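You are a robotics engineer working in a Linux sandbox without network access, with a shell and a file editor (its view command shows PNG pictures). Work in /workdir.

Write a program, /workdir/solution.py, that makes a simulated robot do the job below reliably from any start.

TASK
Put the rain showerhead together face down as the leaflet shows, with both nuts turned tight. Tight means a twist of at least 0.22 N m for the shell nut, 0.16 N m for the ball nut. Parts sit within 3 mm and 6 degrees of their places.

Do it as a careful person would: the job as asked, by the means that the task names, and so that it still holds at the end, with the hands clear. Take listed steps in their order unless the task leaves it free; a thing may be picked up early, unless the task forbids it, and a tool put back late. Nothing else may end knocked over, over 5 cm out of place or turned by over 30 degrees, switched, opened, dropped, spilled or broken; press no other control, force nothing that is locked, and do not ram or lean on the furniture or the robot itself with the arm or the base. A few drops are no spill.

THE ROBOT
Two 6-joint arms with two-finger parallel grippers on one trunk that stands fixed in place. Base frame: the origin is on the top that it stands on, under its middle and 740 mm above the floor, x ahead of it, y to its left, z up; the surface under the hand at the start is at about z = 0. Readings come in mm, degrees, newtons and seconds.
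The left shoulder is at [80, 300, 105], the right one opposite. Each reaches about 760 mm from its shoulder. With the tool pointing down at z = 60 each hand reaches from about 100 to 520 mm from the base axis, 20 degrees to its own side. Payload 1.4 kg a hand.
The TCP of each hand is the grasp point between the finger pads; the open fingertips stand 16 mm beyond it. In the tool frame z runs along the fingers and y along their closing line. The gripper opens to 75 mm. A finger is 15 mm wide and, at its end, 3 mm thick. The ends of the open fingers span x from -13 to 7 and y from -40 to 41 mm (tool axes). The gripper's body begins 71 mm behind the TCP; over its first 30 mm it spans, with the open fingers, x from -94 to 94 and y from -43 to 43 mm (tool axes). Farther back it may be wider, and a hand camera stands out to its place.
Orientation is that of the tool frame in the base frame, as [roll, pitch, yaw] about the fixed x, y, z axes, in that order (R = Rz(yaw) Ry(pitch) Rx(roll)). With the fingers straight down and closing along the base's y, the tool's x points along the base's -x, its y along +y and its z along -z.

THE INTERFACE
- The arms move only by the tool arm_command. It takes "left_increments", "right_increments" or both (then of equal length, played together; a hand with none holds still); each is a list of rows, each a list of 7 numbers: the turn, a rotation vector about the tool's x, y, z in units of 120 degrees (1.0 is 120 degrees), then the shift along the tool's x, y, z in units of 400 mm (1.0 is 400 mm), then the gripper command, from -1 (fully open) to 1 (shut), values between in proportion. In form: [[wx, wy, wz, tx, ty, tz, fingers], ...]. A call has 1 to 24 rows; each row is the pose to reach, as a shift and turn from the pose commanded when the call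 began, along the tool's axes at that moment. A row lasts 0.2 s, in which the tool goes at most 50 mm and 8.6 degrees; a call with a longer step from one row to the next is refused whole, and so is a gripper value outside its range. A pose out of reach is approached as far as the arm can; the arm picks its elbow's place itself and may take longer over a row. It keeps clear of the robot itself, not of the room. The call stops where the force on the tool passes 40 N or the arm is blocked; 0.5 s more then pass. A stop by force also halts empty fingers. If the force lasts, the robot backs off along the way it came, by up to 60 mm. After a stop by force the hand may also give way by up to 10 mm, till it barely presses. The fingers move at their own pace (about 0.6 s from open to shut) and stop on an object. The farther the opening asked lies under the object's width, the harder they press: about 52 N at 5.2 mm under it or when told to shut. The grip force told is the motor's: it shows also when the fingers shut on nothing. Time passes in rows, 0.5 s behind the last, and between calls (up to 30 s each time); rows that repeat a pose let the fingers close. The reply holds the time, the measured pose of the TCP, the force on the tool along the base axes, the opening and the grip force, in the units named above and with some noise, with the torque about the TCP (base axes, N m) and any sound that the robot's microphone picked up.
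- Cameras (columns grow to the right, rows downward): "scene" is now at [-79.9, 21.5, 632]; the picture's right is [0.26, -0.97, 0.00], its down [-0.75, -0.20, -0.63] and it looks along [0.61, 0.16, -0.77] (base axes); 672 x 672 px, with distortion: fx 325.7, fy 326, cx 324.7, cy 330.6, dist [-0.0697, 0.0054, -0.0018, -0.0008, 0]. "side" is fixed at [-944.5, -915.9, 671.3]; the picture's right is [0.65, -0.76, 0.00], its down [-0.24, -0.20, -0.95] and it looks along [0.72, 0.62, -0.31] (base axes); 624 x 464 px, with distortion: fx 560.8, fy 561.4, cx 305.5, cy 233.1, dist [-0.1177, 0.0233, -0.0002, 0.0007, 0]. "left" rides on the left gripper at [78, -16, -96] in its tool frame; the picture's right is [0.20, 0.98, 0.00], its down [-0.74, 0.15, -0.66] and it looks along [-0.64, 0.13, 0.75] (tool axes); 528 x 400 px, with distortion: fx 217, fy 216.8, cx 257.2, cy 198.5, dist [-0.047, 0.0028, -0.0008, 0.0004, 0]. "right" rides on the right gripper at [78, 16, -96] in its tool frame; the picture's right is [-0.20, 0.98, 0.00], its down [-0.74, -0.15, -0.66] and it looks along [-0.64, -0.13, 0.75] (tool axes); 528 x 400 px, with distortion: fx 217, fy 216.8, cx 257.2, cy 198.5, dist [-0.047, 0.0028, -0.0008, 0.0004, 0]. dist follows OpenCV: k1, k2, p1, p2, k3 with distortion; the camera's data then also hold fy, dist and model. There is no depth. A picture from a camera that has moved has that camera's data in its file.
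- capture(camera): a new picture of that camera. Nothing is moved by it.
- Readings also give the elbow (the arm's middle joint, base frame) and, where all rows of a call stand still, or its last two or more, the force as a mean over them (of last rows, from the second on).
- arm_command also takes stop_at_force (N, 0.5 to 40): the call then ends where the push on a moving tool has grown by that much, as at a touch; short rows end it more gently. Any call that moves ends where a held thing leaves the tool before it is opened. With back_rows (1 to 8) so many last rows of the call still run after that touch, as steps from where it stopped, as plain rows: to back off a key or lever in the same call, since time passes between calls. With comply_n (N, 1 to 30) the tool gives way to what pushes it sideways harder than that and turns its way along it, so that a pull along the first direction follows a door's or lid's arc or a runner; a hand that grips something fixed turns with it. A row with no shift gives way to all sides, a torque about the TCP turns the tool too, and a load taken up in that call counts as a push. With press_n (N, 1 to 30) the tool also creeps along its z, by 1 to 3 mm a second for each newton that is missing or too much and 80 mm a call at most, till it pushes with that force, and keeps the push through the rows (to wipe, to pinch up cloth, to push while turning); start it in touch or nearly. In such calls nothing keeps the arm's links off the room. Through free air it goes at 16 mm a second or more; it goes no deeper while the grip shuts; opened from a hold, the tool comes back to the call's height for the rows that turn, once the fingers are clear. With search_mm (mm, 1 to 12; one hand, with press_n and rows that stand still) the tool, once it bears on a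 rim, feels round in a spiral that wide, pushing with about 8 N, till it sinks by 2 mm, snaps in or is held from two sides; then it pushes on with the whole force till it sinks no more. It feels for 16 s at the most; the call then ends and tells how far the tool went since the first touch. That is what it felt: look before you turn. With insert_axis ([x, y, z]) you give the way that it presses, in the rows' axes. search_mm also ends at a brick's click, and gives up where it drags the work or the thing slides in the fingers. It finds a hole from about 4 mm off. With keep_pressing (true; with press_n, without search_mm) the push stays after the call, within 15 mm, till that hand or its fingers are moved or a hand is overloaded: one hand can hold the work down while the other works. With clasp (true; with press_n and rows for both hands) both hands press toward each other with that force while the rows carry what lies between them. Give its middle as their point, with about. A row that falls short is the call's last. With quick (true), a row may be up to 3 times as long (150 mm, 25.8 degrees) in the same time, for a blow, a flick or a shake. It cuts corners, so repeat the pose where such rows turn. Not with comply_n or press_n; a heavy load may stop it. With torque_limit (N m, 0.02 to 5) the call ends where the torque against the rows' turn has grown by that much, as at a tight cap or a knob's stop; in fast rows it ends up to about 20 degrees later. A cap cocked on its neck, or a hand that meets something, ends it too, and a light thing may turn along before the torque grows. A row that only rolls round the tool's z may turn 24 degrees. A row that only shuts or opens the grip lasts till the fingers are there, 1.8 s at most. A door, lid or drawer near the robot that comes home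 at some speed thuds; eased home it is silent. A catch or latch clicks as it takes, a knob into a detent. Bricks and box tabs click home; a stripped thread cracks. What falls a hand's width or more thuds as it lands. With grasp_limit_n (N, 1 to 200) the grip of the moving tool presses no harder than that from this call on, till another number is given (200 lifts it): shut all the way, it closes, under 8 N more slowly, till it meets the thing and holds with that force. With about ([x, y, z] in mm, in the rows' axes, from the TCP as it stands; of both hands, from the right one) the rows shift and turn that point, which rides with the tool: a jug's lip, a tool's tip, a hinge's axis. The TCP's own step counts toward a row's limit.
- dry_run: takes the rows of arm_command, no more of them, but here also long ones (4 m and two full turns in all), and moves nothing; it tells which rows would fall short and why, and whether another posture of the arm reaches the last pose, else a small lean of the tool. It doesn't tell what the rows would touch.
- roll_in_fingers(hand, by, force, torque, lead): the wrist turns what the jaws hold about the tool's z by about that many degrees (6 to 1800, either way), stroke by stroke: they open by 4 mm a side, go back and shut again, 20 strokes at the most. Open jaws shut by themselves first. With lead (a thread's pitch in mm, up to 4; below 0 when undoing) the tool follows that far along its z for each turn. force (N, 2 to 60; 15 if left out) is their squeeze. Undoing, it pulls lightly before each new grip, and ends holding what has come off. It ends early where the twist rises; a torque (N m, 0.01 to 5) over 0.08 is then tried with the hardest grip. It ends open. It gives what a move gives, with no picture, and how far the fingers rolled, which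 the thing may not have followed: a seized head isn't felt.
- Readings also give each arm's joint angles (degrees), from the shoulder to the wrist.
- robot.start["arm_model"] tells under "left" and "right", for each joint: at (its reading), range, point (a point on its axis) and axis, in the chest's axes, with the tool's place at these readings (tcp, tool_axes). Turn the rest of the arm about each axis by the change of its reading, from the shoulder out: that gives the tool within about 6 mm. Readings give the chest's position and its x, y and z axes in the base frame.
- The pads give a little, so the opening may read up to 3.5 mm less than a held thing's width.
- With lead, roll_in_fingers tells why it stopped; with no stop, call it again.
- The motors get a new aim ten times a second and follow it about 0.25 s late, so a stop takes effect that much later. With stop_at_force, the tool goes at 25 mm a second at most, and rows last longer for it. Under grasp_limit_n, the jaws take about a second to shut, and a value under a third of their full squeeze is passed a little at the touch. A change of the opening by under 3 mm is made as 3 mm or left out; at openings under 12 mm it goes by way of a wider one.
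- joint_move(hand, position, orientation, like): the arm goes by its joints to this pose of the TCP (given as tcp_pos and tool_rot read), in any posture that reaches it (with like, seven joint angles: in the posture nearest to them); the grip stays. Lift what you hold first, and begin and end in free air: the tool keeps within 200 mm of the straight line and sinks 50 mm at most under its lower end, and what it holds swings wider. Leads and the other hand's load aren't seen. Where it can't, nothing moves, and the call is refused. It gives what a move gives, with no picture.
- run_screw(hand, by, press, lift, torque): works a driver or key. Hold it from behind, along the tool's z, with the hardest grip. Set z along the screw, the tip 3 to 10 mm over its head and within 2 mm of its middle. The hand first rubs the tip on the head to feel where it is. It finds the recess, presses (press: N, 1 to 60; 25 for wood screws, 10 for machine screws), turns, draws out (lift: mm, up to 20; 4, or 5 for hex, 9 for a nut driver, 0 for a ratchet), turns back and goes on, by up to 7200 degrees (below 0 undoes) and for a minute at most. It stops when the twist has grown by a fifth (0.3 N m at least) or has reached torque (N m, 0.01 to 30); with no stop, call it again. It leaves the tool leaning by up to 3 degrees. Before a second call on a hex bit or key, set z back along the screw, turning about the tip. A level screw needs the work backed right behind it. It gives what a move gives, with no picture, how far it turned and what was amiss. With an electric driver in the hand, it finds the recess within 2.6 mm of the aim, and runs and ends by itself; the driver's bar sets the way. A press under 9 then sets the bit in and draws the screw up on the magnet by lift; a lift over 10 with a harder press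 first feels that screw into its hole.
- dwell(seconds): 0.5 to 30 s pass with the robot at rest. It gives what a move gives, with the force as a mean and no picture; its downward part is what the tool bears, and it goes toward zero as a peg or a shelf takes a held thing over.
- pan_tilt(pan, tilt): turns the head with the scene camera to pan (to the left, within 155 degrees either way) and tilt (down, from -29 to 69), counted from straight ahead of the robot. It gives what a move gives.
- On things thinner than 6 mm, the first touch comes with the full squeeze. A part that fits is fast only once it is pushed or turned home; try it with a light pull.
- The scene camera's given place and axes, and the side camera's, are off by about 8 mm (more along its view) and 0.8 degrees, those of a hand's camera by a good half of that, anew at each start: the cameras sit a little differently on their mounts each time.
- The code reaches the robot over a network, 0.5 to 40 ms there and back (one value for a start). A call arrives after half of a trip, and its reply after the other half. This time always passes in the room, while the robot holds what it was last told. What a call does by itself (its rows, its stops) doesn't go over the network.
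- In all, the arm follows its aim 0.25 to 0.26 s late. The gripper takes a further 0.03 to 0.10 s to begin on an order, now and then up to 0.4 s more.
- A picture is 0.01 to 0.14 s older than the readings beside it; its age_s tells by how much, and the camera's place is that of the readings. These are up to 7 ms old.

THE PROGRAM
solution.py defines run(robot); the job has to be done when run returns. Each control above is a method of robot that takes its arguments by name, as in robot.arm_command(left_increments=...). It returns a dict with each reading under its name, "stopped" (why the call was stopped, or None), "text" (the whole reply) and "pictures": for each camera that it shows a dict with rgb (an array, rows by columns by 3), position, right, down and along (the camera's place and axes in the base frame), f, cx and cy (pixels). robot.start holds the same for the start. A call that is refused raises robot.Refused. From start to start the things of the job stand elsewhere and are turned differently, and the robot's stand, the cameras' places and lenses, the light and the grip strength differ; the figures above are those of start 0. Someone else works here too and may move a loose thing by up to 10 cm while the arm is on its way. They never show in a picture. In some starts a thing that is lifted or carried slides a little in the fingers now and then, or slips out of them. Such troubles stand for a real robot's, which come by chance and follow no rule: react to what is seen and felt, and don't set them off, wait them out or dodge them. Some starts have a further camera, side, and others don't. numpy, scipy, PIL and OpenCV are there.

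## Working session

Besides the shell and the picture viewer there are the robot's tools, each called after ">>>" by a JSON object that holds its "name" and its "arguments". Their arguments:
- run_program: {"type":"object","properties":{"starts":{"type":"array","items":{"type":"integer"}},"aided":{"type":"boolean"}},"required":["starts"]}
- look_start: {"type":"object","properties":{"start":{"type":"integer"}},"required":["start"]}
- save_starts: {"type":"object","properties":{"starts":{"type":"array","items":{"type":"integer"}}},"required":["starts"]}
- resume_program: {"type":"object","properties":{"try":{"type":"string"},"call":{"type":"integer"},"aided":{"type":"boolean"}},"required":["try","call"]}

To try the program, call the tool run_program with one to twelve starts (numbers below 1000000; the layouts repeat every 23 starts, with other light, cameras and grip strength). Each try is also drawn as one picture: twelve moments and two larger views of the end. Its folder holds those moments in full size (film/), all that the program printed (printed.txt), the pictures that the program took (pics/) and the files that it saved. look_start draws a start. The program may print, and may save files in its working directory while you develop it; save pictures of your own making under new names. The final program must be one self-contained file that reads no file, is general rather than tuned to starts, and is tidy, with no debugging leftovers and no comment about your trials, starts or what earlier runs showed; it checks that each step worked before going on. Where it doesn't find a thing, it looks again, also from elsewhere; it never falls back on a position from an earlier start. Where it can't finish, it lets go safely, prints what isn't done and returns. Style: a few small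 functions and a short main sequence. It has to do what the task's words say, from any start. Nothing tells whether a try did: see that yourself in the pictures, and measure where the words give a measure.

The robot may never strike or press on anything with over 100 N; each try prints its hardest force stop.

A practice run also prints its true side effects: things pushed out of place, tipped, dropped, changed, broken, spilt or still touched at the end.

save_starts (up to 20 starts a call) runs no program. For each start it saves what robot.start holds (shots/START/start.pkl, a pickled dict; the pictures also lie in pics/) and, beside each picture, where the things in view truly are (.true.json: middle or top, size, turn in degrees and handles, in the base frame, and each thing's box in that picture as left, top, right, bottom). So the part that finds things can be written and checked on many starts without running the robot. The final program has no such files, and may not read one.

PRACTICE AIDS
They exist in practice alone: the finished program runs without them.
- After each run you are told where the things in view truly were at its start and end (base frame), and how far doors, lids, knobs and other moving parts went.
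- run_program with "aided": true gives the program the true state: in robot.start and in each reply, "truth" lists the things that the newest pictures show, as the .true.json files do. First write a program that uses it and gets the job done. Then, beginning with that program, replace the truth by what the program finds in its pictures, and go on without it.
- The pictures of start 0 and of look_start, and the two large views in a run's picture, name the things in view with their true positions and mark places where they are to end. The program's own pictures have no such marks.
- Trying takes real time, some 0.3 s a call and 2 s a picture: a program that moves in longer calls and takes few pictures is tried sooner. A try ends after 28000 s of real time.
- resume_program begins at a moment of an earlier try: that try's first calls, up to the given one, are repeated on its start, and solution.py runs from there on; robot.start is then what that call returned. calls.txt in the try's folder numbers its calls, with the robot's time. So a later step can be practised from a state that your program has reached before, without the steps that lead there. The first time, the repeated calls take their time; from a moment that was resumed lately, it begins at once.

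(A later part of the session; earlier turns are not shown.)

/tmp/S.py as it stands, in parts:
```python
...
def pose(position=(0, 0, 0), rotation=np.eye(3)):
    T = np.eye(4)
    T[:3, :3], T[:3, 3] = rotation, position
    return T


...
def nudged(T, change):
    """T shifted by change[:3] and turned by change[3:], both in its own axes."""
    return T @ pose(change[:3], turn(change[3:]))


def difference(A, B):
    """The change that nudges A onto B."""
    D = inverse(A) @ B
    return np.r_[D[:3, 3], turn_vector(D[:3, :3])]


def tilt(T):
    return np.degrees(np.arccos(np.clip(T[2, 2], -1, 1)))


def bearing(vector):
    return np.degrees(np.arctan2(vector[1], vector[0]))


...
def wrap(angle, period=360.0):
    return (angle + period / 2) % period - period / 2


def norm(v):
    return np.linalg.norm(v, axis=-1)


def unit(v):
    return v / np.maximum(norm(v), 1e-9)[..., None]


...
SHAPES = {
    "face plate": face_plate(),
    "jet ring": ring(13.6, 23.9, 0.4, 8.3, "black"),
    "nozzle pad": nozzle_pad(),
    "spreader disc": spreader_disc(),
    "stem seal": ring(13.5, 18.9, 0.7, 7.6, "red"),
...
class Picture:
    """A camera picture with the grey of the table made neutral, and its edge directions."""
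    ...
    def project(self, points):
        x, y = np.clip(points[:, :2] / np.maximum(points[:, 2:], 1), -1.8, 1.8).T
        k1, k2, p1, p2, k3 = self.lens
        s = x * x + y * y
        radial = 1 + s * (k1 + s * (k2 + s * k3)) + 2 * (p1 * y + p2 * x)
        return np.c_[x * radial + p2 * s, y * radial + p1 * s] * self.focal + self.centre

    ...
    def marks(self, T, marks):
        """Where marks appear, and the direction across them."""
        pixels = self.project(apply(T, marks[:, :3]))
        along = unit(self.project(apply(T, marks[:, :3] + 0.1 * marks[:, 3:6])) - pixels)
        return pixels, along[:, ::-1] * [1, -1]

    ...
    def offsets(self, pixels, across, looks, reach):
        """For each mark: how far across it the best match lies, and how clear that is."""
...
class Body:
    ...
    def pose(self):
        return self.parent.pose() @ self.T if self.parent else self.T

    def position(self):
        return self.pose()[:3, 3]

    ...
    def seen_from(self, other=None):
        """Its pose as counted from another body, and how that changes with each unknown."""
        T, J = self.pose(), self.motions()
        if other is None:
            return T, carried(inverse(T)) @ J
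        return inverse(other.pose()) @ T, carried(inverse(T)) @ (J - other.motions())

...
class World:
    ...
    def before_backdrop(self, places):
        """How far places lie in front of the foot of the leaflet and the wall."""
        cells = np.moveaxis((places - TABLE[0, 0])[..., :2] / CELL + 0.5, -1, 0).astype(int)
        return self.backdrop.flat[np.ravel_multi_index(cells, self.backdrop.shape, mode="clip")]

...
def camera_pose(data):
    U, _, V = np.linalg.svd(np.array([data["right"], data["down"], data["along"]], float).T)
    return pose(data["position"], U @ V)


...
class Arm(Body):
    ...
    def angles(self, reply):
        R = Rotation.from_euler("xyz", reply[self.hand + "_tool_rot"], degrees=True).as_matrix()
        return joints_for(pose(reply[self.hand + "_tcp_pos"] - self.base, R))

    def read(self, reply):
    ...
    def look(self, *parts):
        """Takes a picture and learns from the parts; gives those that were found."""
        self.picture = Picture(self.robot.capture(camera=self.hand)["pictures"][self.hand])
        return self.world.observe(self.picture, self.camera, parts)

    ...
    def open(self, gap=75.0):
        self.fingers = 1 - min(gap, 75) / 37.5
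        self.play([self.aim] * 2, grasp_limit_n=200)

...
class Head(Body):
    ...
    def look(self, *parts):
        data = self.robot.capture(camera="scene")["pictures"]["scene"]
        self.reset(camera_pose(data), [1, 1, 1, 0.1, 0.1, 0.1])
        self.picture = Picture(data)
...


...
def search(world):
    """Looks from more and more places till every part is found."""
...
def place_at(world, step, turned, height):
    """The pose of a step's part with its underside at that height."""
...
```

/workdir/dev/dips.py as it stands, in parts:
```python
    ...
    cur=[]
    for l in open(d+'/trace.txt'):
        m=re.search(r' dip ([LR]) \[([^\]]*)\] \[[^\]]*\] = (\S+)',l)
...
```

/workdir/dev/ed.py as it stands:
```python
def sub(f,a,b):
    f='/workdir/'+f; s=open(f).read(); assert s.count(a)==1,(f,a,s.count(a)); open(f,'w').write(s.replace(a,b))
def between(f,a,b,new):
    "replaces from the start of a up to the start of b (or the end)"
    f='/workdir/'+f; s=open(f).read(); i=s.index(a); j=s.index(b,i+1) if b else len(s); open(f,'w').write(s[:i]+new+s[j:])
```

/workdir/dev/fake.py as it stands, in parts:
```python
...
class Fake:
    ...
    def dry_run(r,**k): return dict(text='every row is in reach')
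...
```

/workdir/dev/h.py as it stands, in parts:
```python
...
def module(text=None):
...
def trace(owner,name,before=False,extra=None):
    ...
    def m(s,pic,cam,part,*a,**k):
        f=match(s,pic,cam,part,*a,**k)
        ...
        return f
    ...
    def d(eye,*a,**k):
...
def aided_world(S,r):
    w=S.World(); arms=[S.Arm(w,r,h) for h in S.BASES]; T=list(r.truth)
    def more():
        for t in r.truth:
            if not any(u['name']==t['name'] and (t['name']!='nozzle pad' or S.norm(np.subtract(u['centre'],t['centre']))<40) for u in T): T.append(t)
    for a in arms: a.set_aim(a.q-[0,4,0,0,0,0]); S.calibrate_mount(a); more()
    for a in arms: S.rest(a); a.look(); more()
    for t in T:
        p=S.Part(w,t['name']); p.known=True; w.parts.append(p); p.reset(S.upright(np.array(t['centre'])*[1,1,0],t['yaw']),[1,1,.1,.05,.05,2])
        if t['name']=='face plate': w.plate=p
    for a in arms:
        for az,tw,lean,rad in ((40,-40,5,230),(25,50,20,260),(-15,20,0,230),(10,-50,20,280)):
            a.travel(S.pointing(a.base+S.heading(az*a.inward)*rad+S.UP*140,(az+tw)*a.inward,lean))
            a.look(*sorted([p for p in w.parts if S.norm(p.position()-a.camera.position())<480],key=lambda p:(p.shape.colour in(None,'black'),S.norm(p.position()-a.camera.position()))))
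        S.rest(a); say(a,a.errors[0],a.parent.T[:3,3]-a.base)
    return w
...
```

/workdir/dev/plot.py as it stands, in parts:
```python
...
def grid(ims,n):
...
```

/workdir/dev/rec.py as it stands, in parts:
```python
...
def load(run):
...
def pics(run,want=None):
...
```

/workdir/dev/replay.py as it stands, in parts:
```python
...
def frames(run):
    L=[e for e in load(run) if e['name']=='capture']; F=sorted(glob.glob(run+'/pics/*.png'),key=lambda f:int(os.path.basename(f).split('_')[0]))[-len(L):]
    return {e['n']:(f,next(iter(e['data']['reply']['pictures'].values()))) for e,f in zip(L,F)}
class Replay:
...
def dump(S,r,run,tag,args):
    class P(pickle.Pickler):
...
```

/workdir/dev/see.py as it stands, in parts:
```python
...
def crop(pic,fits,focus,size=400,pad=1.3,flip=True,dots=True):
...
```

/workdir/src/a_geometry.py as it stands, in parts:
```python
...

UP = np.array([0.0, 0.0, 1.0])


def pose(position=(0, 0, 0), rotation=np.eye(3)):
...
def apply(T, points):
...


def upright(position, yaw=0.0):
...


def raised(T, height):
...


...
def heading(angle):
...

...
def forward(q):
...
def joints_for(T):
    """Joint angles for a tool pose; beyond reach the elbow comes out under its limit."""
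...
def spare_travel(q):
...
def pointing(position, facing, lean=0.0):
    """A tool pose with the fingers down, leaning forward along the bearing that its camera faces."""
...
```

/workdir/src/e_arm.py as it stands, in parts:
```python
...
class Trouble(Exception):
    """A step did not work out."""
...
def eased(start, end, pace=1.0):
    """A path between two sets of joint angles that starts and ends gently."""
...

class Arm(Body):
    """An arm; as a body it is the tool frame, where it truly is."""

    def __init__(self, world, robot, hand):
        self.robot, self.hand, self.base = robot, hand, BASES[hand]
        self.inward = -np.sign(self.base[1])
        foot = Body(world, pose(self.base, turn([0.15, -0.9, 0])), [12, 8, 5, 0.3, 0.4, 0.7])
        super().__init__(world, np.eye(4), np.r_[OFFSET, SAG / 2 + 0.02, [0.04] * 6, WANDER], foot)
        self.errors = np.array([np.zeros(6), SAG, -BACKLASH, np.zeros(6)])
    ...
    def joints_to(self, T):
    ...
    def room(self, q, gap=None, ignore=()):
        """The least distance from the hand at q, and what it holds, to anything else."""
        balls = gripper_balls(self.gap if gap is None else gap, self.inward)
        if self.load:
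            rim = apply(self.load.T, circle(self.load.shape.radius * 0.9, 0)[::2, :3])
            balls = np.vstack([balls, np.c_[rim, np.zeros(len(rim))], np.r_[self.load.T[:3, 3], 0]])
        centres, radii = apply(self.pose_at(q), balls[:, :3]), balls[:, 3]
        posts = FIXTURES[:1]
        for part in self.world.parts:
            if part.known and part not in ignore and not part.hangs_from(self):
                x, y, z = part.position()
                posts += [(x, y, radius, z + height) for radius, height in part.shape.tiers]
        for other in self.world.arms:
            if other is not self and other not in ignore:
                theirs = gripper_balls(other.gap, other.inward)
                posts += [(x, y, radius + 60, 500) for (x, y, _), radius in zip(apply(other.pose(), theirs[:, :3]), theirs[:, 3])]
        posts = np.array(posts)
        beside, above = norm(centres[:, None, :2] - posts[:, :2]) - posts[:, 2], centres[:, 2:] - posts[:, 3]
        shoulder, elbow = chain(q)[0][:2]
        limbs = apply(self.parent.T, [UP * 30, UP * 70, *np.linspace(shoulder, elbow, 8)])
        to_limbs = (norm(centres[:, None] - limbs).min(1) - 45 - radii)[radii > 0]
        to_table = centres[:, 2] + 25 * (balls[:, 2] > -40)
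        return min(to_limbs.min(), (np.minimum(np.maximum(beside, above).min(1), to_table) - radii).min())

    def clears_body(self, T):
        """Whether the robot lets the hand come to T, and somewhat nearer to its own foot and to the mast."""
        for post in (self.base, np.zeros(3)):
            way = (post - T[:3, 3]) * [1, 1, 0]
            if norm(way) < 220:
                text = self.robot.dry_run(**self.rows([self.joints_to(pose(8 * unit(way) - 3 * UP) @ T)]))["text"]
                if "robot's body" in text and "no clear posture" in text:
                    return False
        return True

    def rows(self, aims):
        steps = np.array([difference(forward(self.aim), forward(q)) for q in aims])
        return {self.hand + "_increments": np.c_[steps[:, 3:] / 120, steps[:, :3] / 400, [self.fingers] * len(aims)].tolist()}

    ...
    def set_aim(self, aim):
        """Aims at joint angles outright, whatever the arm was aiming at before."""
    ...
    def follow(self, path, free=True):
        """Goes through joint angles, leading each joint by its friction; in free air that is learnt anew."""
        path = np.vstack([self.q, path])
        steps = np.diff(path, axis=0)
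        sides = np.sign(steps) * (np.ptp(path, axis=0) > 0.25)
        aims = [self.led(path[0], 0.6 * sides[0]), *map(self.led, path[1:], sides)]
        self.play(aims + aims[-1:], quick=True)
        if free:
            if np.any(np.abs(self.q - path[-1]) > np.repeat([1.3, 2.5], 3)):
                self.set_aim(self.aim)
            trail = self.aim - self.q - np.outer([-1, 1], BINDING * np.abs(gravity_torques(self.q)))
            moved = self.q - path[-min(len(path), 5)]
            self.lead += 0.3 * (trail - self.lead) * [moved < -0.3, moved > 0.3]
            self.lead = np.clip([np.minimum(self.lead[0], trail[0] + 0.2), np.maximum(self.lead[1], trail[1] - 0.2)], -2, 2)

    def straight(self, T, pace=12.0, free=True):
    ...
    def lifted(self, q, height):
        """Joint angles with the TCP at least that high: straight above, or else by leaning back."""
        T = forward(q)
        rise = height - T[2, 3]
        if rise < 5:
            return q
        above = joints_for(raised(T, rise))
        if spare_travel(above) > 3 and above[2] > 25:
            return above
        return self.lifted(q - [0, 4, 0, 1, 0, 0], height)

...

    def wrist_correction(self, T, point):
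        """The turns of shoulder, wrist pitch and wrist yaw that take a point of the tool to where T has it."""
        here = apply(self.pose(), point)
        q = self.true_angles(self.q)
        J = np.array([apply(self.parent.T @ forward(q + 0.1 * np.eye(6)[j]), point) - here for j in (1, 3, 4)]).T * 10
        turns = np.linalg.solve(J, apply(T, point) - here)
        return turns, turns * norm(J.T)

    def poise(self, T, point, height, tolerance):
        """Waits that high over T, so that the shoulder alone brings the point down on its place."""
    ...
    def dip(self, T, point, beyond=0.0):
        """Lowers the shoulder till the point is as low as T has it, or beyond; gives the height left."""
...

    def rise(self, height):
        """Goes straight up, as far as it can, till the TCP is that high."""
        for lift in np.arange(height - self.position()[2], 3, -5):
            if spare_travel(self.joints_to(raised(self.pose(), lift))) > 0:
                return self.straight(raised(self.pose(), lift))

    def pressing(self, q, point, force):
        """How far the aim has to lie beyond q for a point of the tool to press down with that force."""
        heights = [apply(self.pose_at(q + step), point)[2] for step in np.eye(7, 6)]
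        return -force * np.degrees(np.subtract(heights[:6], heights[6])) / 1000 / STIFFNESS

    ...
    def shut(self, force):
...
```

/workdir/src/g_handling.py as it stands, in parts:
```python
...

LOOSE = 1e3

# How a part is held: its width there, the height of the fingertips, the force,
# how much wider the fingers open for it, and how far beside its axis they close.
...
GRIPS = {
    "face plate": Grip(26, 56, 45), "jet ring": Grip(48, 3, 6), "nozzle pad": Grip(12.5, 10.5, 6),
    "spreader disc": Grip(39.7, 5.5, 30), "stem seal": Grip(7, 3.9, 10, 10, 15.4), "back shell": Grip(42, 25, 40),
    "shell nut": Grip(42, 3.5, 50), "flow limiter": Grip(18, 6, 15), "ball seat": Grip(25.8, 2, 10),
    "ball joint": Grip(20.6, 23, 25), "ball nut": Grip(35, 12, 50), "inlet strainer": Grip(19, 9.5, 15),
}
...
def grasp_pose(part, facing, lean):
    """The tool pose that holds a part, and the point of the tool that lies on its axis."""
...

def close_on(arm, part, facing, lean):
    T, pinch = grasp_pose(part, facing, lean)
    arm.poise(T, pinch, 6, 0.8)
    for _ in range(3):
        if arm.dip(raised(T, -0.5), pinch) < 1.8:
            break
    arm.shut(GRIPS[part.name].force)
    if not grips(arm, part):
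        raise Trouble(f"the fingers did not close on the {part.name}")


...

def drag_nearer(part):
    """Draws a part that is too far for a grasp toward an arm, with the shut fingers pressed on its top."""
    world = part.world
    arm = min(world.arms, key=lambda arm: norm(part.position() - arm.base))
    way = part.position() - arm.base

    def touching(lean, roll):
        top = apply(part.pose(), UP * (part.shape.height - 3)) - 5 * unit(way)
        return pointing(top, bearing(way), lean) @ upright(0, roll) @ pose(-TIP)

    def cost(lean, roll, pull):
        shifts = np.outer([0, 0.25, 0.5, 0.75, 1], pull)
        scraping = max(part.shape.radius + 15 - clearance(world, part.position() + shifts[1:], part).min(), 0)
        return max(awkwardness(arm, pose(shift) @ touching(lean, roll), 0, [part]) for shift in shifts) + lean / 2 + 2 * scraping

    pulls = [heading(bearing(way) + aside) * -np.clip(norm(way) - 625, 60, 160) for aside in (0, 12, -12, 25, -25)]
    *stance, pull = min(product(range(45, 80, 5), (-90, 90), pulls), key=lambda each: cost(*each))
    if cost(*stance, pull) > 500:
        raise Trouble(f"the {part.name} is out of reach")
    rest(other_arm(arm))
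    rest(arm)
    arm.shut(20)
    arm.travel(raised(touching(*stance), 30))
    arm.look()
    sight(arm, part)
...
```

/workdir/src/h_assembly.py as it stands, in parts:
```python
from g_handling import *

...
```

```bash
cd /workdir/dev && cat > jr.py <<'E'
from replay import *
import re
S=module()
for run in sorted(sum([glob.glob(f'/workdir/runs/{a}_*') for a in sys.argv[2:]],[])):
    T=open(run+'/trace.txt').read().split('\n'); name=[n for n in S.SHAPES if sys.argv[1] in n][0]; I=[i for i,l in enumerate(T) if '>insert' in l and name.replace(' ','_') in l]
    if not I: continue
    L=load(run); i=I[0]; h={'L':'left','R':'right'}[T[i].split()[3]]; lean=[l for l in T[:i] if '>take_hold' in l][-1].split(',')[2]; sh=[l for l in T[:i] if ' shut ' in l][-1].split()[-2:]
    st=L[0]['data']; M=S.Rotation.from_euler('xyz',st[h+'_tool_rot'],degrees=True).as_matrix().T@S.camera_pose(st['pictures'][h])[:3,:3]
    cams={e['n']:e['data']['args']['camera'] for e in L if e['name']=='capture'}; P={}
    for e in L:
        if e['name']=='seen' and cams.get(e['n'])==h:
            for f in e['data']:
                if f[0]==name: a=M@f[2][:3,2]; P[e['n']]=(np.degrees(np.arctan2(a[0],-a[2])),f[4])
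    out=[]
    for l in T[i+1:]:
        if re.search('>slide|!|>insp',l): out.append(l.split()[2]); break
        if ' dip ' in l:
            n=int(l.split()[0]); b=P[max(k for k in P if k<n)]; a=P[min([k for k in P if k>n] or [max(P)])]; m=re.search(r'= (\S+) \[\d\] \[([^]]*)\]',l)
            out.append(f"{n}: {m[1]} miss {' '.join(m[2].split()[1:])} {l.split()[-1]} pitch {b[0]:.0f}>{a[0]:.0f}({a[1]:.2f})")
    print(run[14:].replace('start',''),h[0],'lean',lean,*sh,' | '.join(out))
E
python jr.py jet 041 044 045 046
```

```text
041_0 l lean 35 45.20 4.00 110: -10.45 miss -0.4 -0.3 t1 pitch -35>-35(0.71) | >slide_home
041_1 l lean 15 44.10 8.30 119: -10.06 miss -0.1 -0. t1 pitch -13>-13(0.87) | >slide_home
041_2 r lean 15 43.20 8.40 92: -7.90 miss 0.8 -0.2 t7 pitch -14>-18(0.90) | >slide_home
041_3 r lean 15 44.00 5.20 127: -8.66 miss 0.2 0. t2 pitch -11>-11(0.63) | >slide_home
041_4 r lean 25 45.00 4.70 131: -7.81 miss 0.4 -0.2 t13 pitch -30>-26(0.54) | >slide_home
041_5 r lean 15 44.80 4.00 106: -8.83 miss 0.6 -0.3 t4 pitch -14>-12(0.68) | >slide_home
044_13 r lean 15 44.60 6.10 88: -2.19 miss 0. 0. t1 pitch -15>-38(0.81) | 98: -7.83 miss 0. -0. t1 pitch -15>-38(0.81) | >slide_home
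044_14 l lean 15 44.50 6.40 116: -7.95 miss 1.2 0.8 t10 pitch -16>-26(0.53) | 124: -7.71 miss 1.2 -0. t13 pitch -16>-26(0.53) | !insert
044_3 r lean 15 44.20 5.10 132: -4.35 miss -0.4 -0.3 t7 pitch -15>-15(0.57) | 140: -9.83 miss 0.3 -0.1 t2 pitch -15>-15(0.57) | >slide_home
044_4 r lean 25 45.00 5.40 134: -12.01 miss 0.8 -0.5 t5 pitch -25>-26(0.69) | >slide_home
044_5 r lean 15 44.20 5.50 113: -6.08 miss 0.3 -0.2 t2 pitch -15>1(0.73) | >slide_home
044_7 l lean 25 43.30 9.40 163: -8.76 miss 0.7 0.1 t8 pitch -26>-38(0.84) | >slide_home
045_10 r lean 15 44.40 5.50 96: -9.62 miss 0.7 -0.1 t6 pitch -15>-16(0.44) | >slide_home
045_11 r lean 15 44.70 5.10 119: -9.58 miss 0.9 -0.4 t11 pitch -14>-13(0.45) | >slide_home
045_12 l lean 35 44.90 4.30 76: -8.59 miss 0.4 -0.2 t2 pitch -34>-31(0.72) | >slide_home
045_15 l lean 15 45.00 4.40 94: -8.39 miss 1.1 0.3 t14 pitch -15>-11(0.55) | >slide_home
045_16 l lean 15 43.50 10.20 132: -9.38 miss 1. 0. t3 pitch -15>-16(0.66) | >slide_home
045_19 l lean 35 44.80 5.30 133: -7.96 miss 0. 0.2 t1 pitch -35>-34(0.72) | >slide_home
045_21 l lean 15 42.70 6.40 146: -7.32 miss 0.5 0. t15 pitch -15>-13(0.47) | >slide_home
045_6 l lean 15 45.20 5.50 133: -8.65 miss 0.5 0.1 t13 pitch -15>-12(0.53) | >slide_home
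045_8 l lean 35 43.90 8.70 133: -8.47 miss 1.7 0. t2 pitch -34>-31(0.66) | >slide_home
045_9 r lean 15 45.10 5.90 119: -9.10 miss 0.3 0. t14 pitch -15>-13(0.49) | >slide_home
046_17 l lean 15 44.80 6.30 98: -9.94 miss -0.1 0.1 t6 pitch -15>-18(0.64) | >slide_home
046_18 l lean 15 45.40 4.20 119: -7.31 miss 0.5 0.3 t21 pitch -14>9(0.64) | !insert
046_20 l lean 15 43.70 9.30 112: -9.66 miss 0.8 -0. t3 pitch -16>-13(0.75) | >slide_home
046_21 l lean 15 43.70 7.70 142: -2.63 miss 0.4 -0.1 t1 pitch -14>-12(0.72) | >slide_home
046_22 r lean 15 45.10 5.10 146: -7.58 miss -0.1 -0.1 t21 pitch -14>-18(0.42) | >slide_home
046_3 r lean 15 44.20 5.30 158: -3.36 miss -0.1 -0. t5 pitch -13>-5(0.72) | 169: -9.78 miss 0.5 -0.1 t4 pitch -5>-6(0.65) | >slide_home
046_33 r lean 15 44.50 6.40 96: -2.60 miss 0.1 -0.2 t4 pitch -14>-7(0.77) | 105: -9.08 miss 1.1 0.3 t13 pitch -8>6(0.86) | !insert
046_37 l lean 15 44.20 8.00 116: -2.14 miss 0.4 0.1 t1 pitch -13>-11(0.91) | 126: -9.70 miss 1. 0. t5 pitch -11>-13(0.77) | >slide_home
046_38 l lean 15 44.90 4.40 99: -7.26 miss 0.5 0.1 t15 pitch -15>-13(0.44) | >slide_home
046_39 l lean 15 45.10 4.10 130: -8.57 miss 0.9 0.2 t11 pitch -14>-14(0.53) | >slide_home
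```

```bash
cd /workdir/dev && python - <<'E'
from see import *
A=[];B=[]
for run,n in (('046_start38',100),('046_start39',131),('045_start21',147),('045_start15',95),('045_start9',120),('045_start6',134),('046_start22',147),('045_start11',120)):
    run='/workdir/runs/'+run; P={p['n']:p for p in pics(run,lambda k,t,c:k in(n,n+1))}; F={}
    for e in load(run):
        if e['name']=='seen': F.setdefault(e['n'],[]).extend(f for f in e['data'] if 'jet' in f[0])
    for k,O in((n,A),(n+1,B)): O.append(crop(S.Picture(P[k]['pic']),F[k],F[k],240,1.4,True,0))
cv2.imwrite('/workdir/m1.png',grid(A+B,8))
E
```

```text
(no output)
```

View /workdir/m1.png

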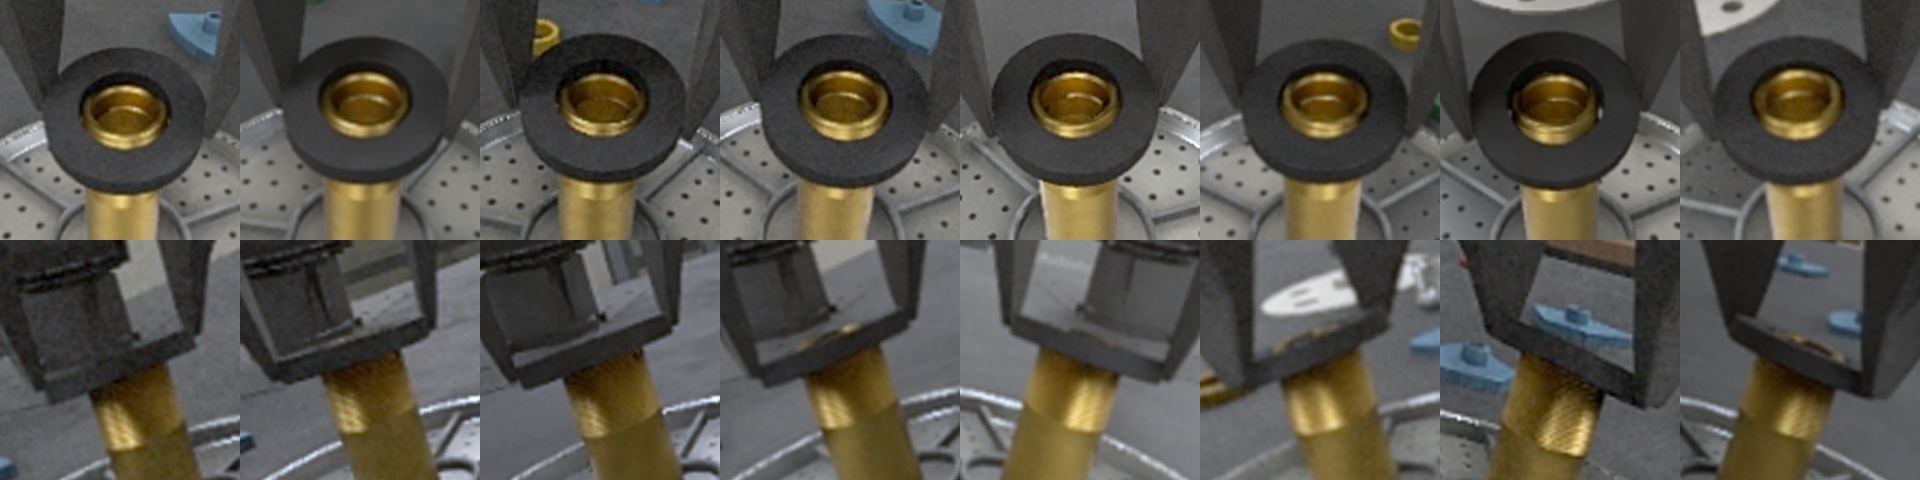

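```bash
cd /workdir/dev; cat > bias.py <<'E'
"replays a run and logs the held part's estimated offset from its place after each look. usage: bias.py RUN_startS"
from replay import *
run='/workdir/runs/'+sys.argv[1]; S=module(open(run+'/S.py').read()); r=Replay(run); S.print=lambda *a:0; out=[]
init=S.Picture.__init__
def pi(s,d): init(s,d); s.n=d['n']
S.Picture.__init__=pi; law=S.look_at_work
def l(arm,d=.3):
    f=sys._getframe(1); fn=f.f_code.co_name
    if fn=='insert' and d==.7 and 'jet' in arm.load.name: dump(S,r,run,'dipped',(arm,))
    law(arm,d)
    if fn in('insert','slide_home'):
        v=f.f_locals; p=arm.load; st=v['step']; h=p.seen_from(p.world.plate)[0][2,3]; P=S.place_at(p.world,st,v['turned'],h); x=S.unit(arm.pose()[:3,0]*[1,1,0]); y=S.unit(arm.pose()[:3,1]*[1,1,0])
        o=(p.pose()-P)[:3,3]; t=[t for t in r.truth if t['name']==p.name]; t=min(t,key=lambda t:S.norm(t['centre']-p.position())) if t else {}
        out.append(dict(run=sys.argv[1],n=r.n,name=p.name,fn=fn,d=d,hand=arm.hand,x=o@x,y=o@y,depth=st.mouth-h,tilt=S.tilt(p.pose()),true=t,lean=180-S.tilt(arm.pose()),sq=arm.squeeze,felt=v.get('felt'),att=v.get('attempt'),twist=S.wrap(S.bearing(-x)-S.bearing(p.position()-arm.base))))
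S.look_at_work=l
try: S.run(r)
except End: pass
pickle.dump(out,open(f'/workdir/dumps/bias_{sys.argv[1]}.pkl','wb'))
E
(ls ../runs | grep "^04[56]_\|^044_start[457]$\|^044_start13" | xargs -P2 -I{} python bias.py {} > /tmp/bias.log 2>&1 &) ; sleep 5; cat /tmp/bias.log
```

```text
(no output)
```

```bash
cd /workdir/dev && python - <<'E'
from ed import *
sub('src/e_arm.py','''        to_table = centres[:, 2] + 25 * (balls[:, 2] > -40)
        return min(to_limbs.min(), (np.minimum(np.maximum(beside, above).min(1), to_table) - radii).min())
''','''        to_table = centres[:, 2] + 25 * (balls[:, 2] > -40)
        to_backdrop = self.world.before_backdrop(centres) + centres[:, 2] / 4
        return min(to_limbs.min(), np.min([np.maximum(beside, over).min(1), to_table, to_backdrop] - radii))
''')
sub('src/e_arm.py',"beside, above = norm(centres","beside, over = norm(centres")
between('src/e_arm.py','    def clears_body','    def rows','''    def clears_body(self, T):
        """Whether the robot lets the hand come down to T, and somewhat nearer to its own foot and to the mast."""
        for post, height in product((self.base, np.zeros(3)), (-3, 20)):
            way = (post - T[:3, 3]) * [1, 1, 0]
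            if norm(way) < 220:
                text = self.robot.dry_run(**self.rows([self.joints_to(pose(9 * unit(way) + height * UP) @ T)]))["text"]
                if "robot's body" in text and "no clear posture" in text:
                    return False
        return True

''')
sub('src/e_arm.py','''class Arm(Body):''','''def above(T, height):
    """A pose, as counted from the arm's foot, raised by that height; near the shoulder it also moves outward."""
    return pose(height * (UP + heading(bearing(T[:3, 3])) * (norm(T[:2, 3]) < 185) / 4)) @ T


class Arm(Body):''')
between('src/e_arm.py','        above = joints_for(raised(T, rise))','    def wrist_correction','''        higher = joints_for(above(T, rise))
        if spare_travel(higher) > 3 and higher[2] > 25:
            return higher
        return self.lifted(q - [0, 4, 0, 1, 0, 0], height)

    def drawn_in(self, q, reach):
        """Joint angles with the hand drawn in to about that reach, to swing round."""
        T = forward(q)
        ways = np.arange(norm(T[:2, 3]) - reach, 45, -20)
        nearer = [joints_for(pose(-heading(bearing(T[:3, 3])) * way) @ T) for way in ways]
        return next((each for each in nearer if each[2] < 145), q)

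    def travel(self, T):
        """Goes to T over or round whatever is in the way."""
        goal = self.joints_to(T)
        needed = min(18, self.room(self.q) - 2, self.room(goal) - 2)
        hanging = self.position()[2] - self.load.position()[2] if self.load else TIP[2]
        far, swings = norm((T - self.pose())[:2, 3]) > 50, abs(goal[0] - self.q[0]) > 12
        reaches = (345 if swings else np.inf, 290) if far else [np.inf]
        for height, reach in product((0, 52, 75, 100, 125, 150, 175)[int(far):], reaches):
            high = [self.lifted(q, height + hanging) for q in (self.q, goal)]
            stops = [self.q, high[0], *[self.drawn_in(q, reach) for q in high], high[1], goal]
            legs = [(a, b) for a, b in zip(stops, stops[1:]) if a is not b]
            if all(self.room(q) >= needed for a, b in legs for q in np.linspace(a, b, 2 * len(eased(a, b)))):
                break
        self.follow([q for a, b in legs for q in eased(a, b, 0.6 if self.load else 1)])

''')
sub('src/e_arm.py',"reaches = (345 if swings else np.inf, 290) if far else [np.inf]","reaches = (345 if swings else ANY, 290) if far else [ANY]")
sub('src/a_geometry.py','UP = np.array([0.0, 0.0, 1.0])\n','UP = np.array([0.0, 0.0, 1.0])\nANY = 1e3    # a length or an angle so large that it sets no limit\n')
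sub('src/g_handling.py','LOOSE = 1e3\n\n','')
for f in('g_handling','h_assembly'):
    p=f'/workdir/src/{f}.py'; s=open(p).read().replace('LOOSE','ANY'); open(p,'w').write(s)
between('src/e_arm.py','    def rise','    def pressing','''    def rise(self, height):
        """Goes up, as far as it can, till the TCP is that high."""
        for lift in np.arange(height - self.position()[2], 3, -5):
            T = pose(self.base) @ above(pose(-self.base) @ self.pose(), lift)
            if spare_travel(self.joints_to(T)) > 0:
                return self.straight(T)

''')
sub('src/e_arm.py','''                self.set_aim(self.aim)
''','''                self.set_aim(self.aim)
            if np.any(np.abs(self.q - path[-1]) > np.repeat([3.5, 6.0], 3)):
                self.set_aim(self.q)
                raise Trouble(f"something is in the way of the {self.hand} arm")
''')
between('src/g_handling.py','def close_on','    arm.shut(GRIPS','''def close_on(arm, part, facing, lean):
    T, pinch = grasp_pose(part, facing, lean)
    left = -ANY
    for attempt in range(6):
        if left < 0:
            arm.poise(T, pinch, 6, 0.8)
        left = arm.dip(raised(T, -0.5), pinch)
        if abs(left) < 1.8 + 0.3 * attempt:
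            break
''')
between('src/g_handling.py','def drag_nearer','    def cost(lean','''def drag_nearer(part):
    """Draws a part that is too far for a grasp toward an arm, with the shut fingers pressed on its top.

    A wide part is hooked by its bore. A narrow one would tip that way, so it is pressed on its far rim.
    """
    world, wide = part.world, part.shape.radius > 60
    arm = min(world.arms, key=lambda arm: norm(part.position() - arm.base))
    way = part.position() - arm.base
    beyond = unit(way) * (-5 if wide else part.shape.profile[:, 0].max() + 4)

    def touching(lean, roll):
        top = apply(part.pose(), UP * (part.shape.height - 3 * wide)) + beyond
        return pointing(top, bearing(way), lean) @ upright(0, roll) @ pose(-TIP)

''')
sub('src/g_handling.py',"product(range(45, 80, 5), (-90, 90), pulls)","product(range(45, 80 if wide else 70, 5), (-90, 90), pulls)")
E
grep -h "left the tool\|not in the hand" ../runs/04[1456]*/trace.txt | grep -c '!'; for r in ../runs/04[1456]*; do awk -v r=${r:8} '/take_hold =/{k++} />take_hold/{p=$4} /!.*(left the tool|not in the hand)/{print r,$1,$3,"pick#"k,p}' $r/trace.txt; done
```

```text
7
041_start0 315 !poise pick#8 nozzle_pad
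044_start13 315 !travel pick#9 spreader_disc
044_start13 520 !fit pick#14 shell_nut
045_start8 406 !fit pick#12 stem_seal
046_start22 150 !slide_home pick#5 jet_ring
046_start22 215 !slide_home pick#6 jet_ring
046_start3 745 !fit pick#17 ball_joint
```

```bash
cd /workdir/dev; for a in "044_13 311 330" "044_13 516 535" "045_8 402 420" "046_3 740 760"; do ./T $a 150 | grep "shut\|TEXT\|FOUND\|dip"; echo; done; N=30 python moved.py 041 044 045 046 | grep "held\|^04" | grep -v "t0$" | awk '/^04/{h=$0;next}{print h,$0}' | cut -c1-120; cat /tmp/bias.log
```

```text
 311 404 shut L 30 [1] 38.60 27.10
 314 406 TEXT stopped in row 1 (left hand): the held thing left the tool; the commanded pose is now the measured one

 517 675 dip L [225.9 343.8 20.4] [1.2 0. 16. ] = -0.66 [1] [-0.8 0.3 -0.4] [-2.1 0.3 -0.7] 
 518 676 shut L 50 [1] 40.60 53.40
 519 679 TEXT stopped in row 4 (left hand): the held thing left the tool; the commanded pose is now the measured one
 528 685 FOUND shell nut: est [242.2 349.3 5.1] tilt 0.0 true [242 351 5] y42 t0
 535 695 dip L [240.3 347.2 20. ] [1.2 0. 16. ] = -0.37 [1] [-0.5 0.5 -0.6] [-3.6 1.2 -1.3] 

 402 507 dip R [489.8 -43.1 19.6] [1.2 15.4 16. ] = 3.23 [1] [3.3 0. -0.2] [-6.8 -4.6 -0.4] 
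 403 508 dip R [489.8 -43.1 19.6] [1.2 15.4 16. ] = 3.23 [1] [3.3 0.1 -0.2] [-3.1 -3. 0.4] 
 404 510 shut R 10 [1] 4.40 9.40
 405 512 TEXT stopped in row 4 (right hand): the held thing left the tool; the commanded pose is now the measured one
 414 521 FOUND stem seal: est [484.5 -30.5 3.8] tilt 0.0 true [483 -27 4] y135 t0

 742 999 dip L [607.4 239.4 38.5] [2.9 0. 16. ] = -1.16 [1] [-1. -0.4 -0.5] [-6.1 0.4 0.7] 
 743 1001 shut L 25 [1] 19.80 22.00
 744 1003 TEXT stopped in row 4 (left hand): the held thing left the tool; the commanded pose is now the measured one

    407-408 nozzle pad(held) [175 -4 13]>[258 -55 20] t22
    596-597 stem seal(held) [232 -13 79]>[230 -11 43] t2
041_start2    440-441 stem seal(held) [230 5 78]>[230 4 52] t2
041_start5    383-384 stem seal(held) [232 -2 81]>[231 -2 45] t1
044_start14    431-432 stem seal(held) [227 -4 79]>[228 -4 45] t2
044_start5    402-403 stem seal(held) [231 0 82]>[229 -1 48] t2
044_start7    594-595 stem seal(held) [232 -1 79]>[232 -2 50] t2
045_start11    431-432 stem seal(held) [229 -4 78]>[228 -4 40] t1
045_start12    375-376 stem seal(held) [230 0 79]>[229 0 43] t1
045_start19    420-421 stem seal(held) [223 1 79]>[223 1 48] t2
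045_start8    466-467 stem seal(held) [228 4 79]>[227 3 46] t1
045_start9    410-411 stem seal(held) [229 2 79]>[229 2 46] t2
046_start17    396-397 stem seal(held) [227 -8 78]>[227 -8 45] t2
046_start18    469-470 stem seal(held) [229 -3 79]>[229 -3 44] t2
046_start20    499-500 stem seal(held) [231 -6 82]>[230 -7 44] t2
046_start21    479-480 stem seal(held) [230 -3 78]>[230 -3 50] t2
046_start3    471-472 stem seal(held) [228 2 79]>[228 2 44] t1
046_start33    435-436 stem seal(held) [230 0 79]>[230 0 47] t2
046_start37    463-464 stem seal(held) [230 4 79]>[231 3 53] t3
046_start39    442-443 stem seal(held) [231 2 79]>[231 2 43] t1
```

```bash
cd /workdir/dev && while pgrep -f bias.py >/dev/null && [ $SECONDS -lt 560 ]; do sleep 10; done; ls ../dumps/bias* | wc -l; cat /tmp/bias.log
```

```text
0ls: cannot access '../dumps/bias*': No such file or directory
```

```bash
cd /workdir/dev; ps aux | grep -v grep | grep "bias\|xargs" | head; ls ../dumps | grep -c dipped
```

```text
agent    10941  0.0  0.0   3660  2408 ?        S    04:22   0:00 xargs -P2 -I{} python bias.py {}
3
```

```bash
cd /workdir/dev && sleep 560; ls ../dumps/bias* | wc -l; cat /tmp/bias.log
```

```text
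18
```

```bash
cd /workdir/dev && sleep 240; ls ../dumps/bias* | wc -l; cat > bias2.py <<'E'
import pickle,glob,sys,numpy as np
O=sum([pickle.load(open(f,'rb')) for a in sys.argv[1:] for f in glob.glob(f'/workdir/dumps/bias_{a}*')],[])
def st(L): 
    return f"n{len(L):3d} "+' '.join(f"{k} {np.median([o[k]*(1 if k!='y' or o['hand']=='left' else -1) for o in L]):5.2f}±{np.std([o[k] for o in L]):.2f}" for k in('x','y'))+f" dz {np.median([o['dz'] for o in L]):5.2f}" if L else ' '*40
M={'jet ring':76,'nozzle pad':9,'spreader disc':75,'stem seal':76,'back shell':55.5,'shell nut':76,'flow limiter':76,'ball seat':80,'ball joint':86,'ball nut':121,'inlet strainer':121}
for o in O: o['dz']=M[o['name']]-o['depth']-(o['true']['foot_top_z'][0] if o['true'] else np.nan)
for name in M:
    L=[o for o in O if o['name']==name and o['true'].get('tilt',0)<7]
    print(f'{name:15s}','entered',st([o for o in L if o['fn']=='insert' and o['d']==.7 and o['depth']>3]),'| blocked',st([o for o in L if o['fn']=='insert' and o['d']==.7 and o['depth']<=3]),'| slid',st([o for o in L if o['fn']=='slide_home']))
E
python bias2.py 04
```

```text
23
jet ring        entered n 13 x  0.20±0.84 y  0.13±0.26 dz  1.99 | blocked n  4 x -0.10±0.09 y -0.07±0.21 dz  2.05 | slid n 36 x -0.60±1.20 y -0.03±0.48 dz  0.58
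nozzle pad      entered n119 x  0.62±0.75 y  0.03±1.00 dz  0.28 | blocked n 10 x  0.94±2.26 y -0.32±2.42 dz  1.10 | slid                                         
spreader disc   entered n 20 x  0.19±0.56 y -0.11±0.37 dz  1.54 | blocked n  1 x -1.76±0.00 y -1.44±0.00 dz -1.02 | slid n 22 x -0.11±0.46 y -0.02±0.50 dz -0.17
stem seal       entered                                          | blocked n 24 x  0.52±0.50 y -0.12±0.55 dz  0.34 | slid                                         
back shell      entered n 19 x  1.38±0.59 y -0.06±0.43 dz  2.82 | blocked                                          | slid n 19 x  0.26±0.64 y -0.03±0.41 dz  1.25
shell nut       entered n 19 x  0.02±0.78 y -0.15±0.42 dz  0.05 | blocked                                          | slid                                         
flow limiter    entered n 15 x  0.23±0.35 y -0.13±0.29 dz -0.55 | blocked n 13 x  0.59±0.95 y  0.13±0.50 dz  0.13 | slid n 11 x  0.20±1.24 y -0.11±0.27 dz -0.15
ball seat       entered n 19 x  0.45±0.34 y -0.07±0.35 dz -0.24 | blocked n  2 x  0.31±0.01 y -0.16±0.16 dz  0.18 | slid                                         
ball joint      entered n 19 x  0.59±0.64 y -0.09±0.59 dz -0.70 | blocked                                          | slid                                         
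ball nut        entered n 17 x -0.23±0.54 y -0.33±0.58 dz   nan | blocked                                          | slid n 17 x  0.65±0.69 y  0.00±0.74 dz   nan
inlet strainer  entered n 17 x -0.27±0.88 y  0.43±0.45 dz -0.11 | blocked                                          | slid                                         
```

```bash
cd /workdir/dev && cat > bias2.py <<'E'
"estimated minus true offset of the held part from the plate's axis, at the look before a dip"
from h import *
from rec import load
S=module(); O=[]
for f in sum([glob.glob(f'/workdir/dumps/bias_{a}*') for a in sys.argv[1:]],[]):
    o=pickle.load(open(f,'rb')); L=load('/workdir/runs/'+f.split('bias_')[1][:-4]); R={}; last=None
    for e in L:
        r=e['data'].get('reply') if isinstance(e['data'],dict) else None
        if r:
            last=r if 'clock' in r else last; R[e['n']]=(last,r.get('truth'))
    for k in o:
        rd,T=R[k['n']]; pl=[t for t in T if t['name']=='face plate']; st=next(s for s in S.STEPS if s.name==k['name'])
        if not(pl and k['true']) or st.beside or k['fn']!='insert' or k['d']==.7 or k['true']['tilt']>5: continue
        M=S.Rotation.from_euler('xyz',rd[k['hand']+'_tool_rot'],degrees=True).as_matrix(); d=np.subtract(k['true']['centre'],next((t for t in T if t['name']==st.host),pl[0])['centre'])
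        k['e']=np.array([k['x']-d@S.unit(M[:,0]*[1,1,0]),(k['y']-d@S.unit(M[:,1]*[1,1,0]))*(1 if k['hand']=='left' else -1),st.mouth-k['depth']+S.SHAPES[k['name']].height/2-k['true']['centre'][2]]); O.append(k)
np.set_printoptions(precision=2)
for name in S.SHAPES:
    for lo,hi in((-20,20),(20,50)):
        E=np.array([k['e'] for k in O if k['name']==name and lo<k['lean']<hi])
        if len(E): print(f'{name:15s}',lo,len(E),'mean',E.mean(0),'sd',E.std(0))
E
python bias2.py 04
```

```text
jet ring        -20 28 mean [-0.5  -0.01 -0.  ] sd [0.57 0.44 0.43]
jet ring        20 5 mean [-0.14 -0.42  0.03] sd [0.17 0.5  0.3 ]
spreader disc   -20 20 mean [-0.19  0.04 -0.61] sd [0.71 0.62 0.42]
spreader disc   20 1 mean [ 0.81  1.1  -0.68] sd [0. 0. 0.]
stem seal       -20 17 mean [ 0.03 -0.05 -0.68] sd [0.87 0.44 1.11]
stem seal       20 7 mean [ 0.53 -0.19 -0.57] sd [0.41 0.51 0.53]
back shell      -20 7 mean [ 0.17  0.14 -0.22] sd [0.67 0.45 0.51]
back shell      20 12 mean [-0.16  0.25 -0.04] sd [0.88 0.2  0.44]
shell nut       -20 6 mean [ 0.24 -0.14 -0.61] sd [0.9  0.26 0.28]
shell nut       20 13 mean [ 0.   -0.16 -0.59] sd [0.55 0.37 0.46]
flow limiter    -20 14 mean [ 0.51 -0.27 -0.61] sd [0.9  0.49 0.69]
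flow limiter    20 14 mean [ 0.56 -0.24 -1.15] sd [1.47 0.54 1.34]
ball seat       -20 16 mean [-0.17  0.01 -0.89] sd [0.49 0.33 0.35]
ball seat       20 5 mean [-0.31 -0.08 -1.05] sd [0.6  0.32 0.37]
ball joint      -20 10 mean [ 0.11 -0.07 -1.07] sd [0.85 0.59 0.31]
ball joint      20 9 mean [-0.34 -0.04 -1.02] sd [0.66 0.54 0.37]
ball nut        20 2 mean [ 0.45 -0.34 -0.98] sd [0.12 0.91 0.14]
inlet strainer  -20 12 mean [-0.22 -0.11 -0.74] sd [0.74 0.38 0.42]
inlet strainer  20 5 mean [-0.28 -0.02 -0.43] sd [0.78 0.87 0.2 ]
```

```bash
cd /workdir/dev && cat > sq2.py <<'E'
from replay import *
S=module(); globals().update({k:v for k,v in vars(S).items() if k[0]!='_'})
for f in sorted(glob.glob('/workdir/dumps/bias_04*')):
    k=[o for o in pickle.load(open(f,'rb')) if o['name']=='jet ring'][0]; run='/workdir/runs/'+k['run']; L=load(run); n=k['n']-1; h=k['hand']
    fit=[x for e in L if e['name']=='seen' and e['n']==n for x in e['data'] if x[0]=='jet ring'][0]; g,d=frames(run)[n]; pic=Picture(dict(d,rgb=cv2.imread(g)[...,::-1]))
    rd=[e['data']['reply'] for e in L if e['n']<n and e['name']=='arm_command']; sq0=[e['data']['reply'][h+'_gripper_force'] for e in L if e['n']<n and e['name']=='arm_command' and e['data']['args'].get('grasp_limit_n')==6][-1]
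    st=L[0]['data']; M=Rotation.from_euler('xyz',st[h+'_tool_rot'],degrees=True).as_matrix().T@camera_pose(st['pictures'][h])[:3,:3]
    T,m=fit[2],fit[3].astype(float); y=(M@T[:3,:3])[1]; y=unit(y*[1,1,0]); x=np.cross(y,UP); inner=norm(m[:,:2])<18; p=np.zeros(3)
    D=[np.outer(m[:,:3]@y*~inner,-y)/100,np.outer(m[:,:3]@y*inner,-y)/100,np.outer(m[:,:3]@x*inner,x)/100]
    for reach in(3,2.5,2,1.5,1.5,1.5):
        mm=m.copy(); mm[:,:3]+=np.tensordot(p,D,1); px,ac=pic.marks(T,mm); off,cl=pic.offsets(px,ac,mm[:,6],reach)
        pull=np.einsum('amk,mk->ma',[pic.project(apply(T,mm[:,:3]+e))-px for e in np.eye(3)*.1],ac)*10
        J=np.c_[pull,np.radians(np.cross(mm[:,:3],pull)),np.array([(d*pull).sum(1) for d in D]).T]; w=cl/(1+(off/(.33*reach))**2); W=J.T*w/.09
        pr=np.diag([.1]*3+[4]*3+[.05]*3); dx=np.linalg.solve(W@J+pr,W@off+pr@np.r_[difference(T,fit[2]),-p]); T=nudged(T,dx[:6]); p+=dx[6:]
    print(k['run'],f"lean {k['lean']:.0f} sq0 {sq0} now {np.mean([r[h+'_gripper_force'] for r in rd[-3:]]):.1f} gap {rd[-1][h+'_finger_gap']} model {.3*sq0:.1f}% outer {.3*sq0+p[0]:.1f} inner {.3*sq0+p[1]:.1f} innerx {p[2]:.1f} depth {norm(T[:3,3])-norm(fit[2][:3,3]):.1f} agree {fit[4]:.2f}>{np.mean(cl*(abs(off)<.8)):.2f}")
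E
python sq2.py
```

```text
Traceback (most recent call last):
  File "/workdir/dev/sq2.py", line 5, in <module>
    fit=[x for e in L if e['name']=='seen' and e['n']==n for x in e['data'] if x[0]=='jet ring'][0]; g,d=frames(run)[n]; pic=Picture(dict(d,rgb=cv2.imread(g)[...,::-1]))
        ~~~~~~~~~~~~~~~~~~~~~~~~~~~~~~~~~~~~~~~~~~~~~~~~~~~~~~~~~~~~~~~~~~~~~~~~~~~~~~~~~~~~~~~~^^^
IndexError: list index out of range
```

```bash
cd /workdir/dev && sed -i "s/    fit=\[x for e in L if e\['name'\]=='seen' and e\['n'\]==n for x in e\['data'\] if x\[0\]=='jet ring'\]\[0\]; /    fit=[x for e in L if e['name']=='seen' and e['n']==n for x in e['data'] if x[0]=='jet ring']\n    if not fit: continue\n    fit=fit[0]; /" sq2.py && python sq2.py
```

```text
045_start10 lean 15 sq0 5.5 now 5.4 gap 44.4 model 1.6% outer 5.0 inner 4.4 innerx -2.4 depth -0.7 agree 0.74>0.78
045_start11 lean 15 sq0 5.1 now 5.0 gap 44.7 model 1.5% outer 3.5 inner 2.6 innerx -2.2 depth 0.4 agree 0.67>0.69
045_start12 lean 36 sq0 4.3 now 4.3 gap 44.9 model 1.3% outer 5.7 inner 6.6 innerx -3.1 depth -2.2 agree 0.73>0.77
045_start15 lean 16 sq0 4.4 now 4.8 gap 45.0 model 1.3% outer 2.3 inner 3.2 innerx -2.4 depth 0.4 agree 0.77>0.80
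045_start16 lean 15 sq0 10.2 now 9.4 gap 43.3 model 3.1% outer 5.2 inner 3.9 innerx -1.3 depth 0.8 agree 0.64>0.71
045_start19 lean 36 sq0 5.3 now 4.8 gap 44.8 model 1.6% outer 4.2 inner 4.8 innerx -3.6 depth -0.7 agree 0.70>0.75
045_start21 lean 16 sq0 6.4 now 9.1 gap 43.2 model 1.9% outer 6.1 inner 7.0 innerx -1.9 depth 1.1 agree 0.64>0.78
045_start6 lean 16 sq0 5.5 now 5.3 gap 45.1 model 1.6% outer 3.1 inner 3.6 innerx -1.6 depth -0.2 agree 0.74>0.76
045_start8 lean 36 sq0 8.7 now 8.6 gap 44.1 model 2.6% outer 8.0 inner 9.0 innerx -2.1 depth -1.6 agree 0.58>0.70
045_start9 lean 15 sq0 5.9 now 5.4 gap 45.1 model 1.8% outer 3.1 inner 3.1 innerx -2.3 depth 0.3 agree 0.87>0.89
046_start17 lean 16 sq0 6.3 now 5.9 gap 44.8 model 1.9% outer 2.8 inner 3.0 innerx -0.8 depth 1.1 agree 0.77>0.81
046_start18 lean 15 sq0 4.2 now 4.3 gap 45.4 model 1.3% outer 1.2 inner 1.2 innerx -1.9 depth 1.4 agree 0.76>0.77
046_start20 lean 16 sq0 9.3 now 9.4 gap 43.7 model 2.8% outer 4.7 inner 5.3 innerx -1.3 depth 0.7 agree 0.78>0.81
046_start21 lean 15 sq0 7.7 now 8.2 gap 43.7 model 2.3% outer 5.8 inner 6.3 innerx -2.4 depth 0.4 agree 0.71>0.79
046_start22 lean 15 sq0 5.1 now 5.2 gap 44.9 model 1.5% outer 3.7 inner 3.3 innerx -2.4 depth -0.0 agree 0.83>0.85
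046_start3 lean 14 sq0 5.3 now 5.4 gap 44.0 model 1.6% outer 3.7 inner 4.4 innerx -1.1 depth -0.7 agree 0.72>0.73
046_start33 lean 14 sq0 6.4 now 6.2 gap 44.5 model 1.9% outer 3.7 inner 4.1 innerx -2.1 depth 0.4 agree 0.76>0.78
046_start37 lean 15 sq0 8.0 now 8.1 gap 44.2 model 2.4% outer 3.8 inner 4.4 innerx -2.3 depth 1.0 agree 0.83>0.88
046_start38 lean 16 sq0 4.4 now 4.2 gap 44.9 model 1.3% outer 2.3 inner 2.4 innerx -2.8 depth 0.9 agree 0.74>0.76
```

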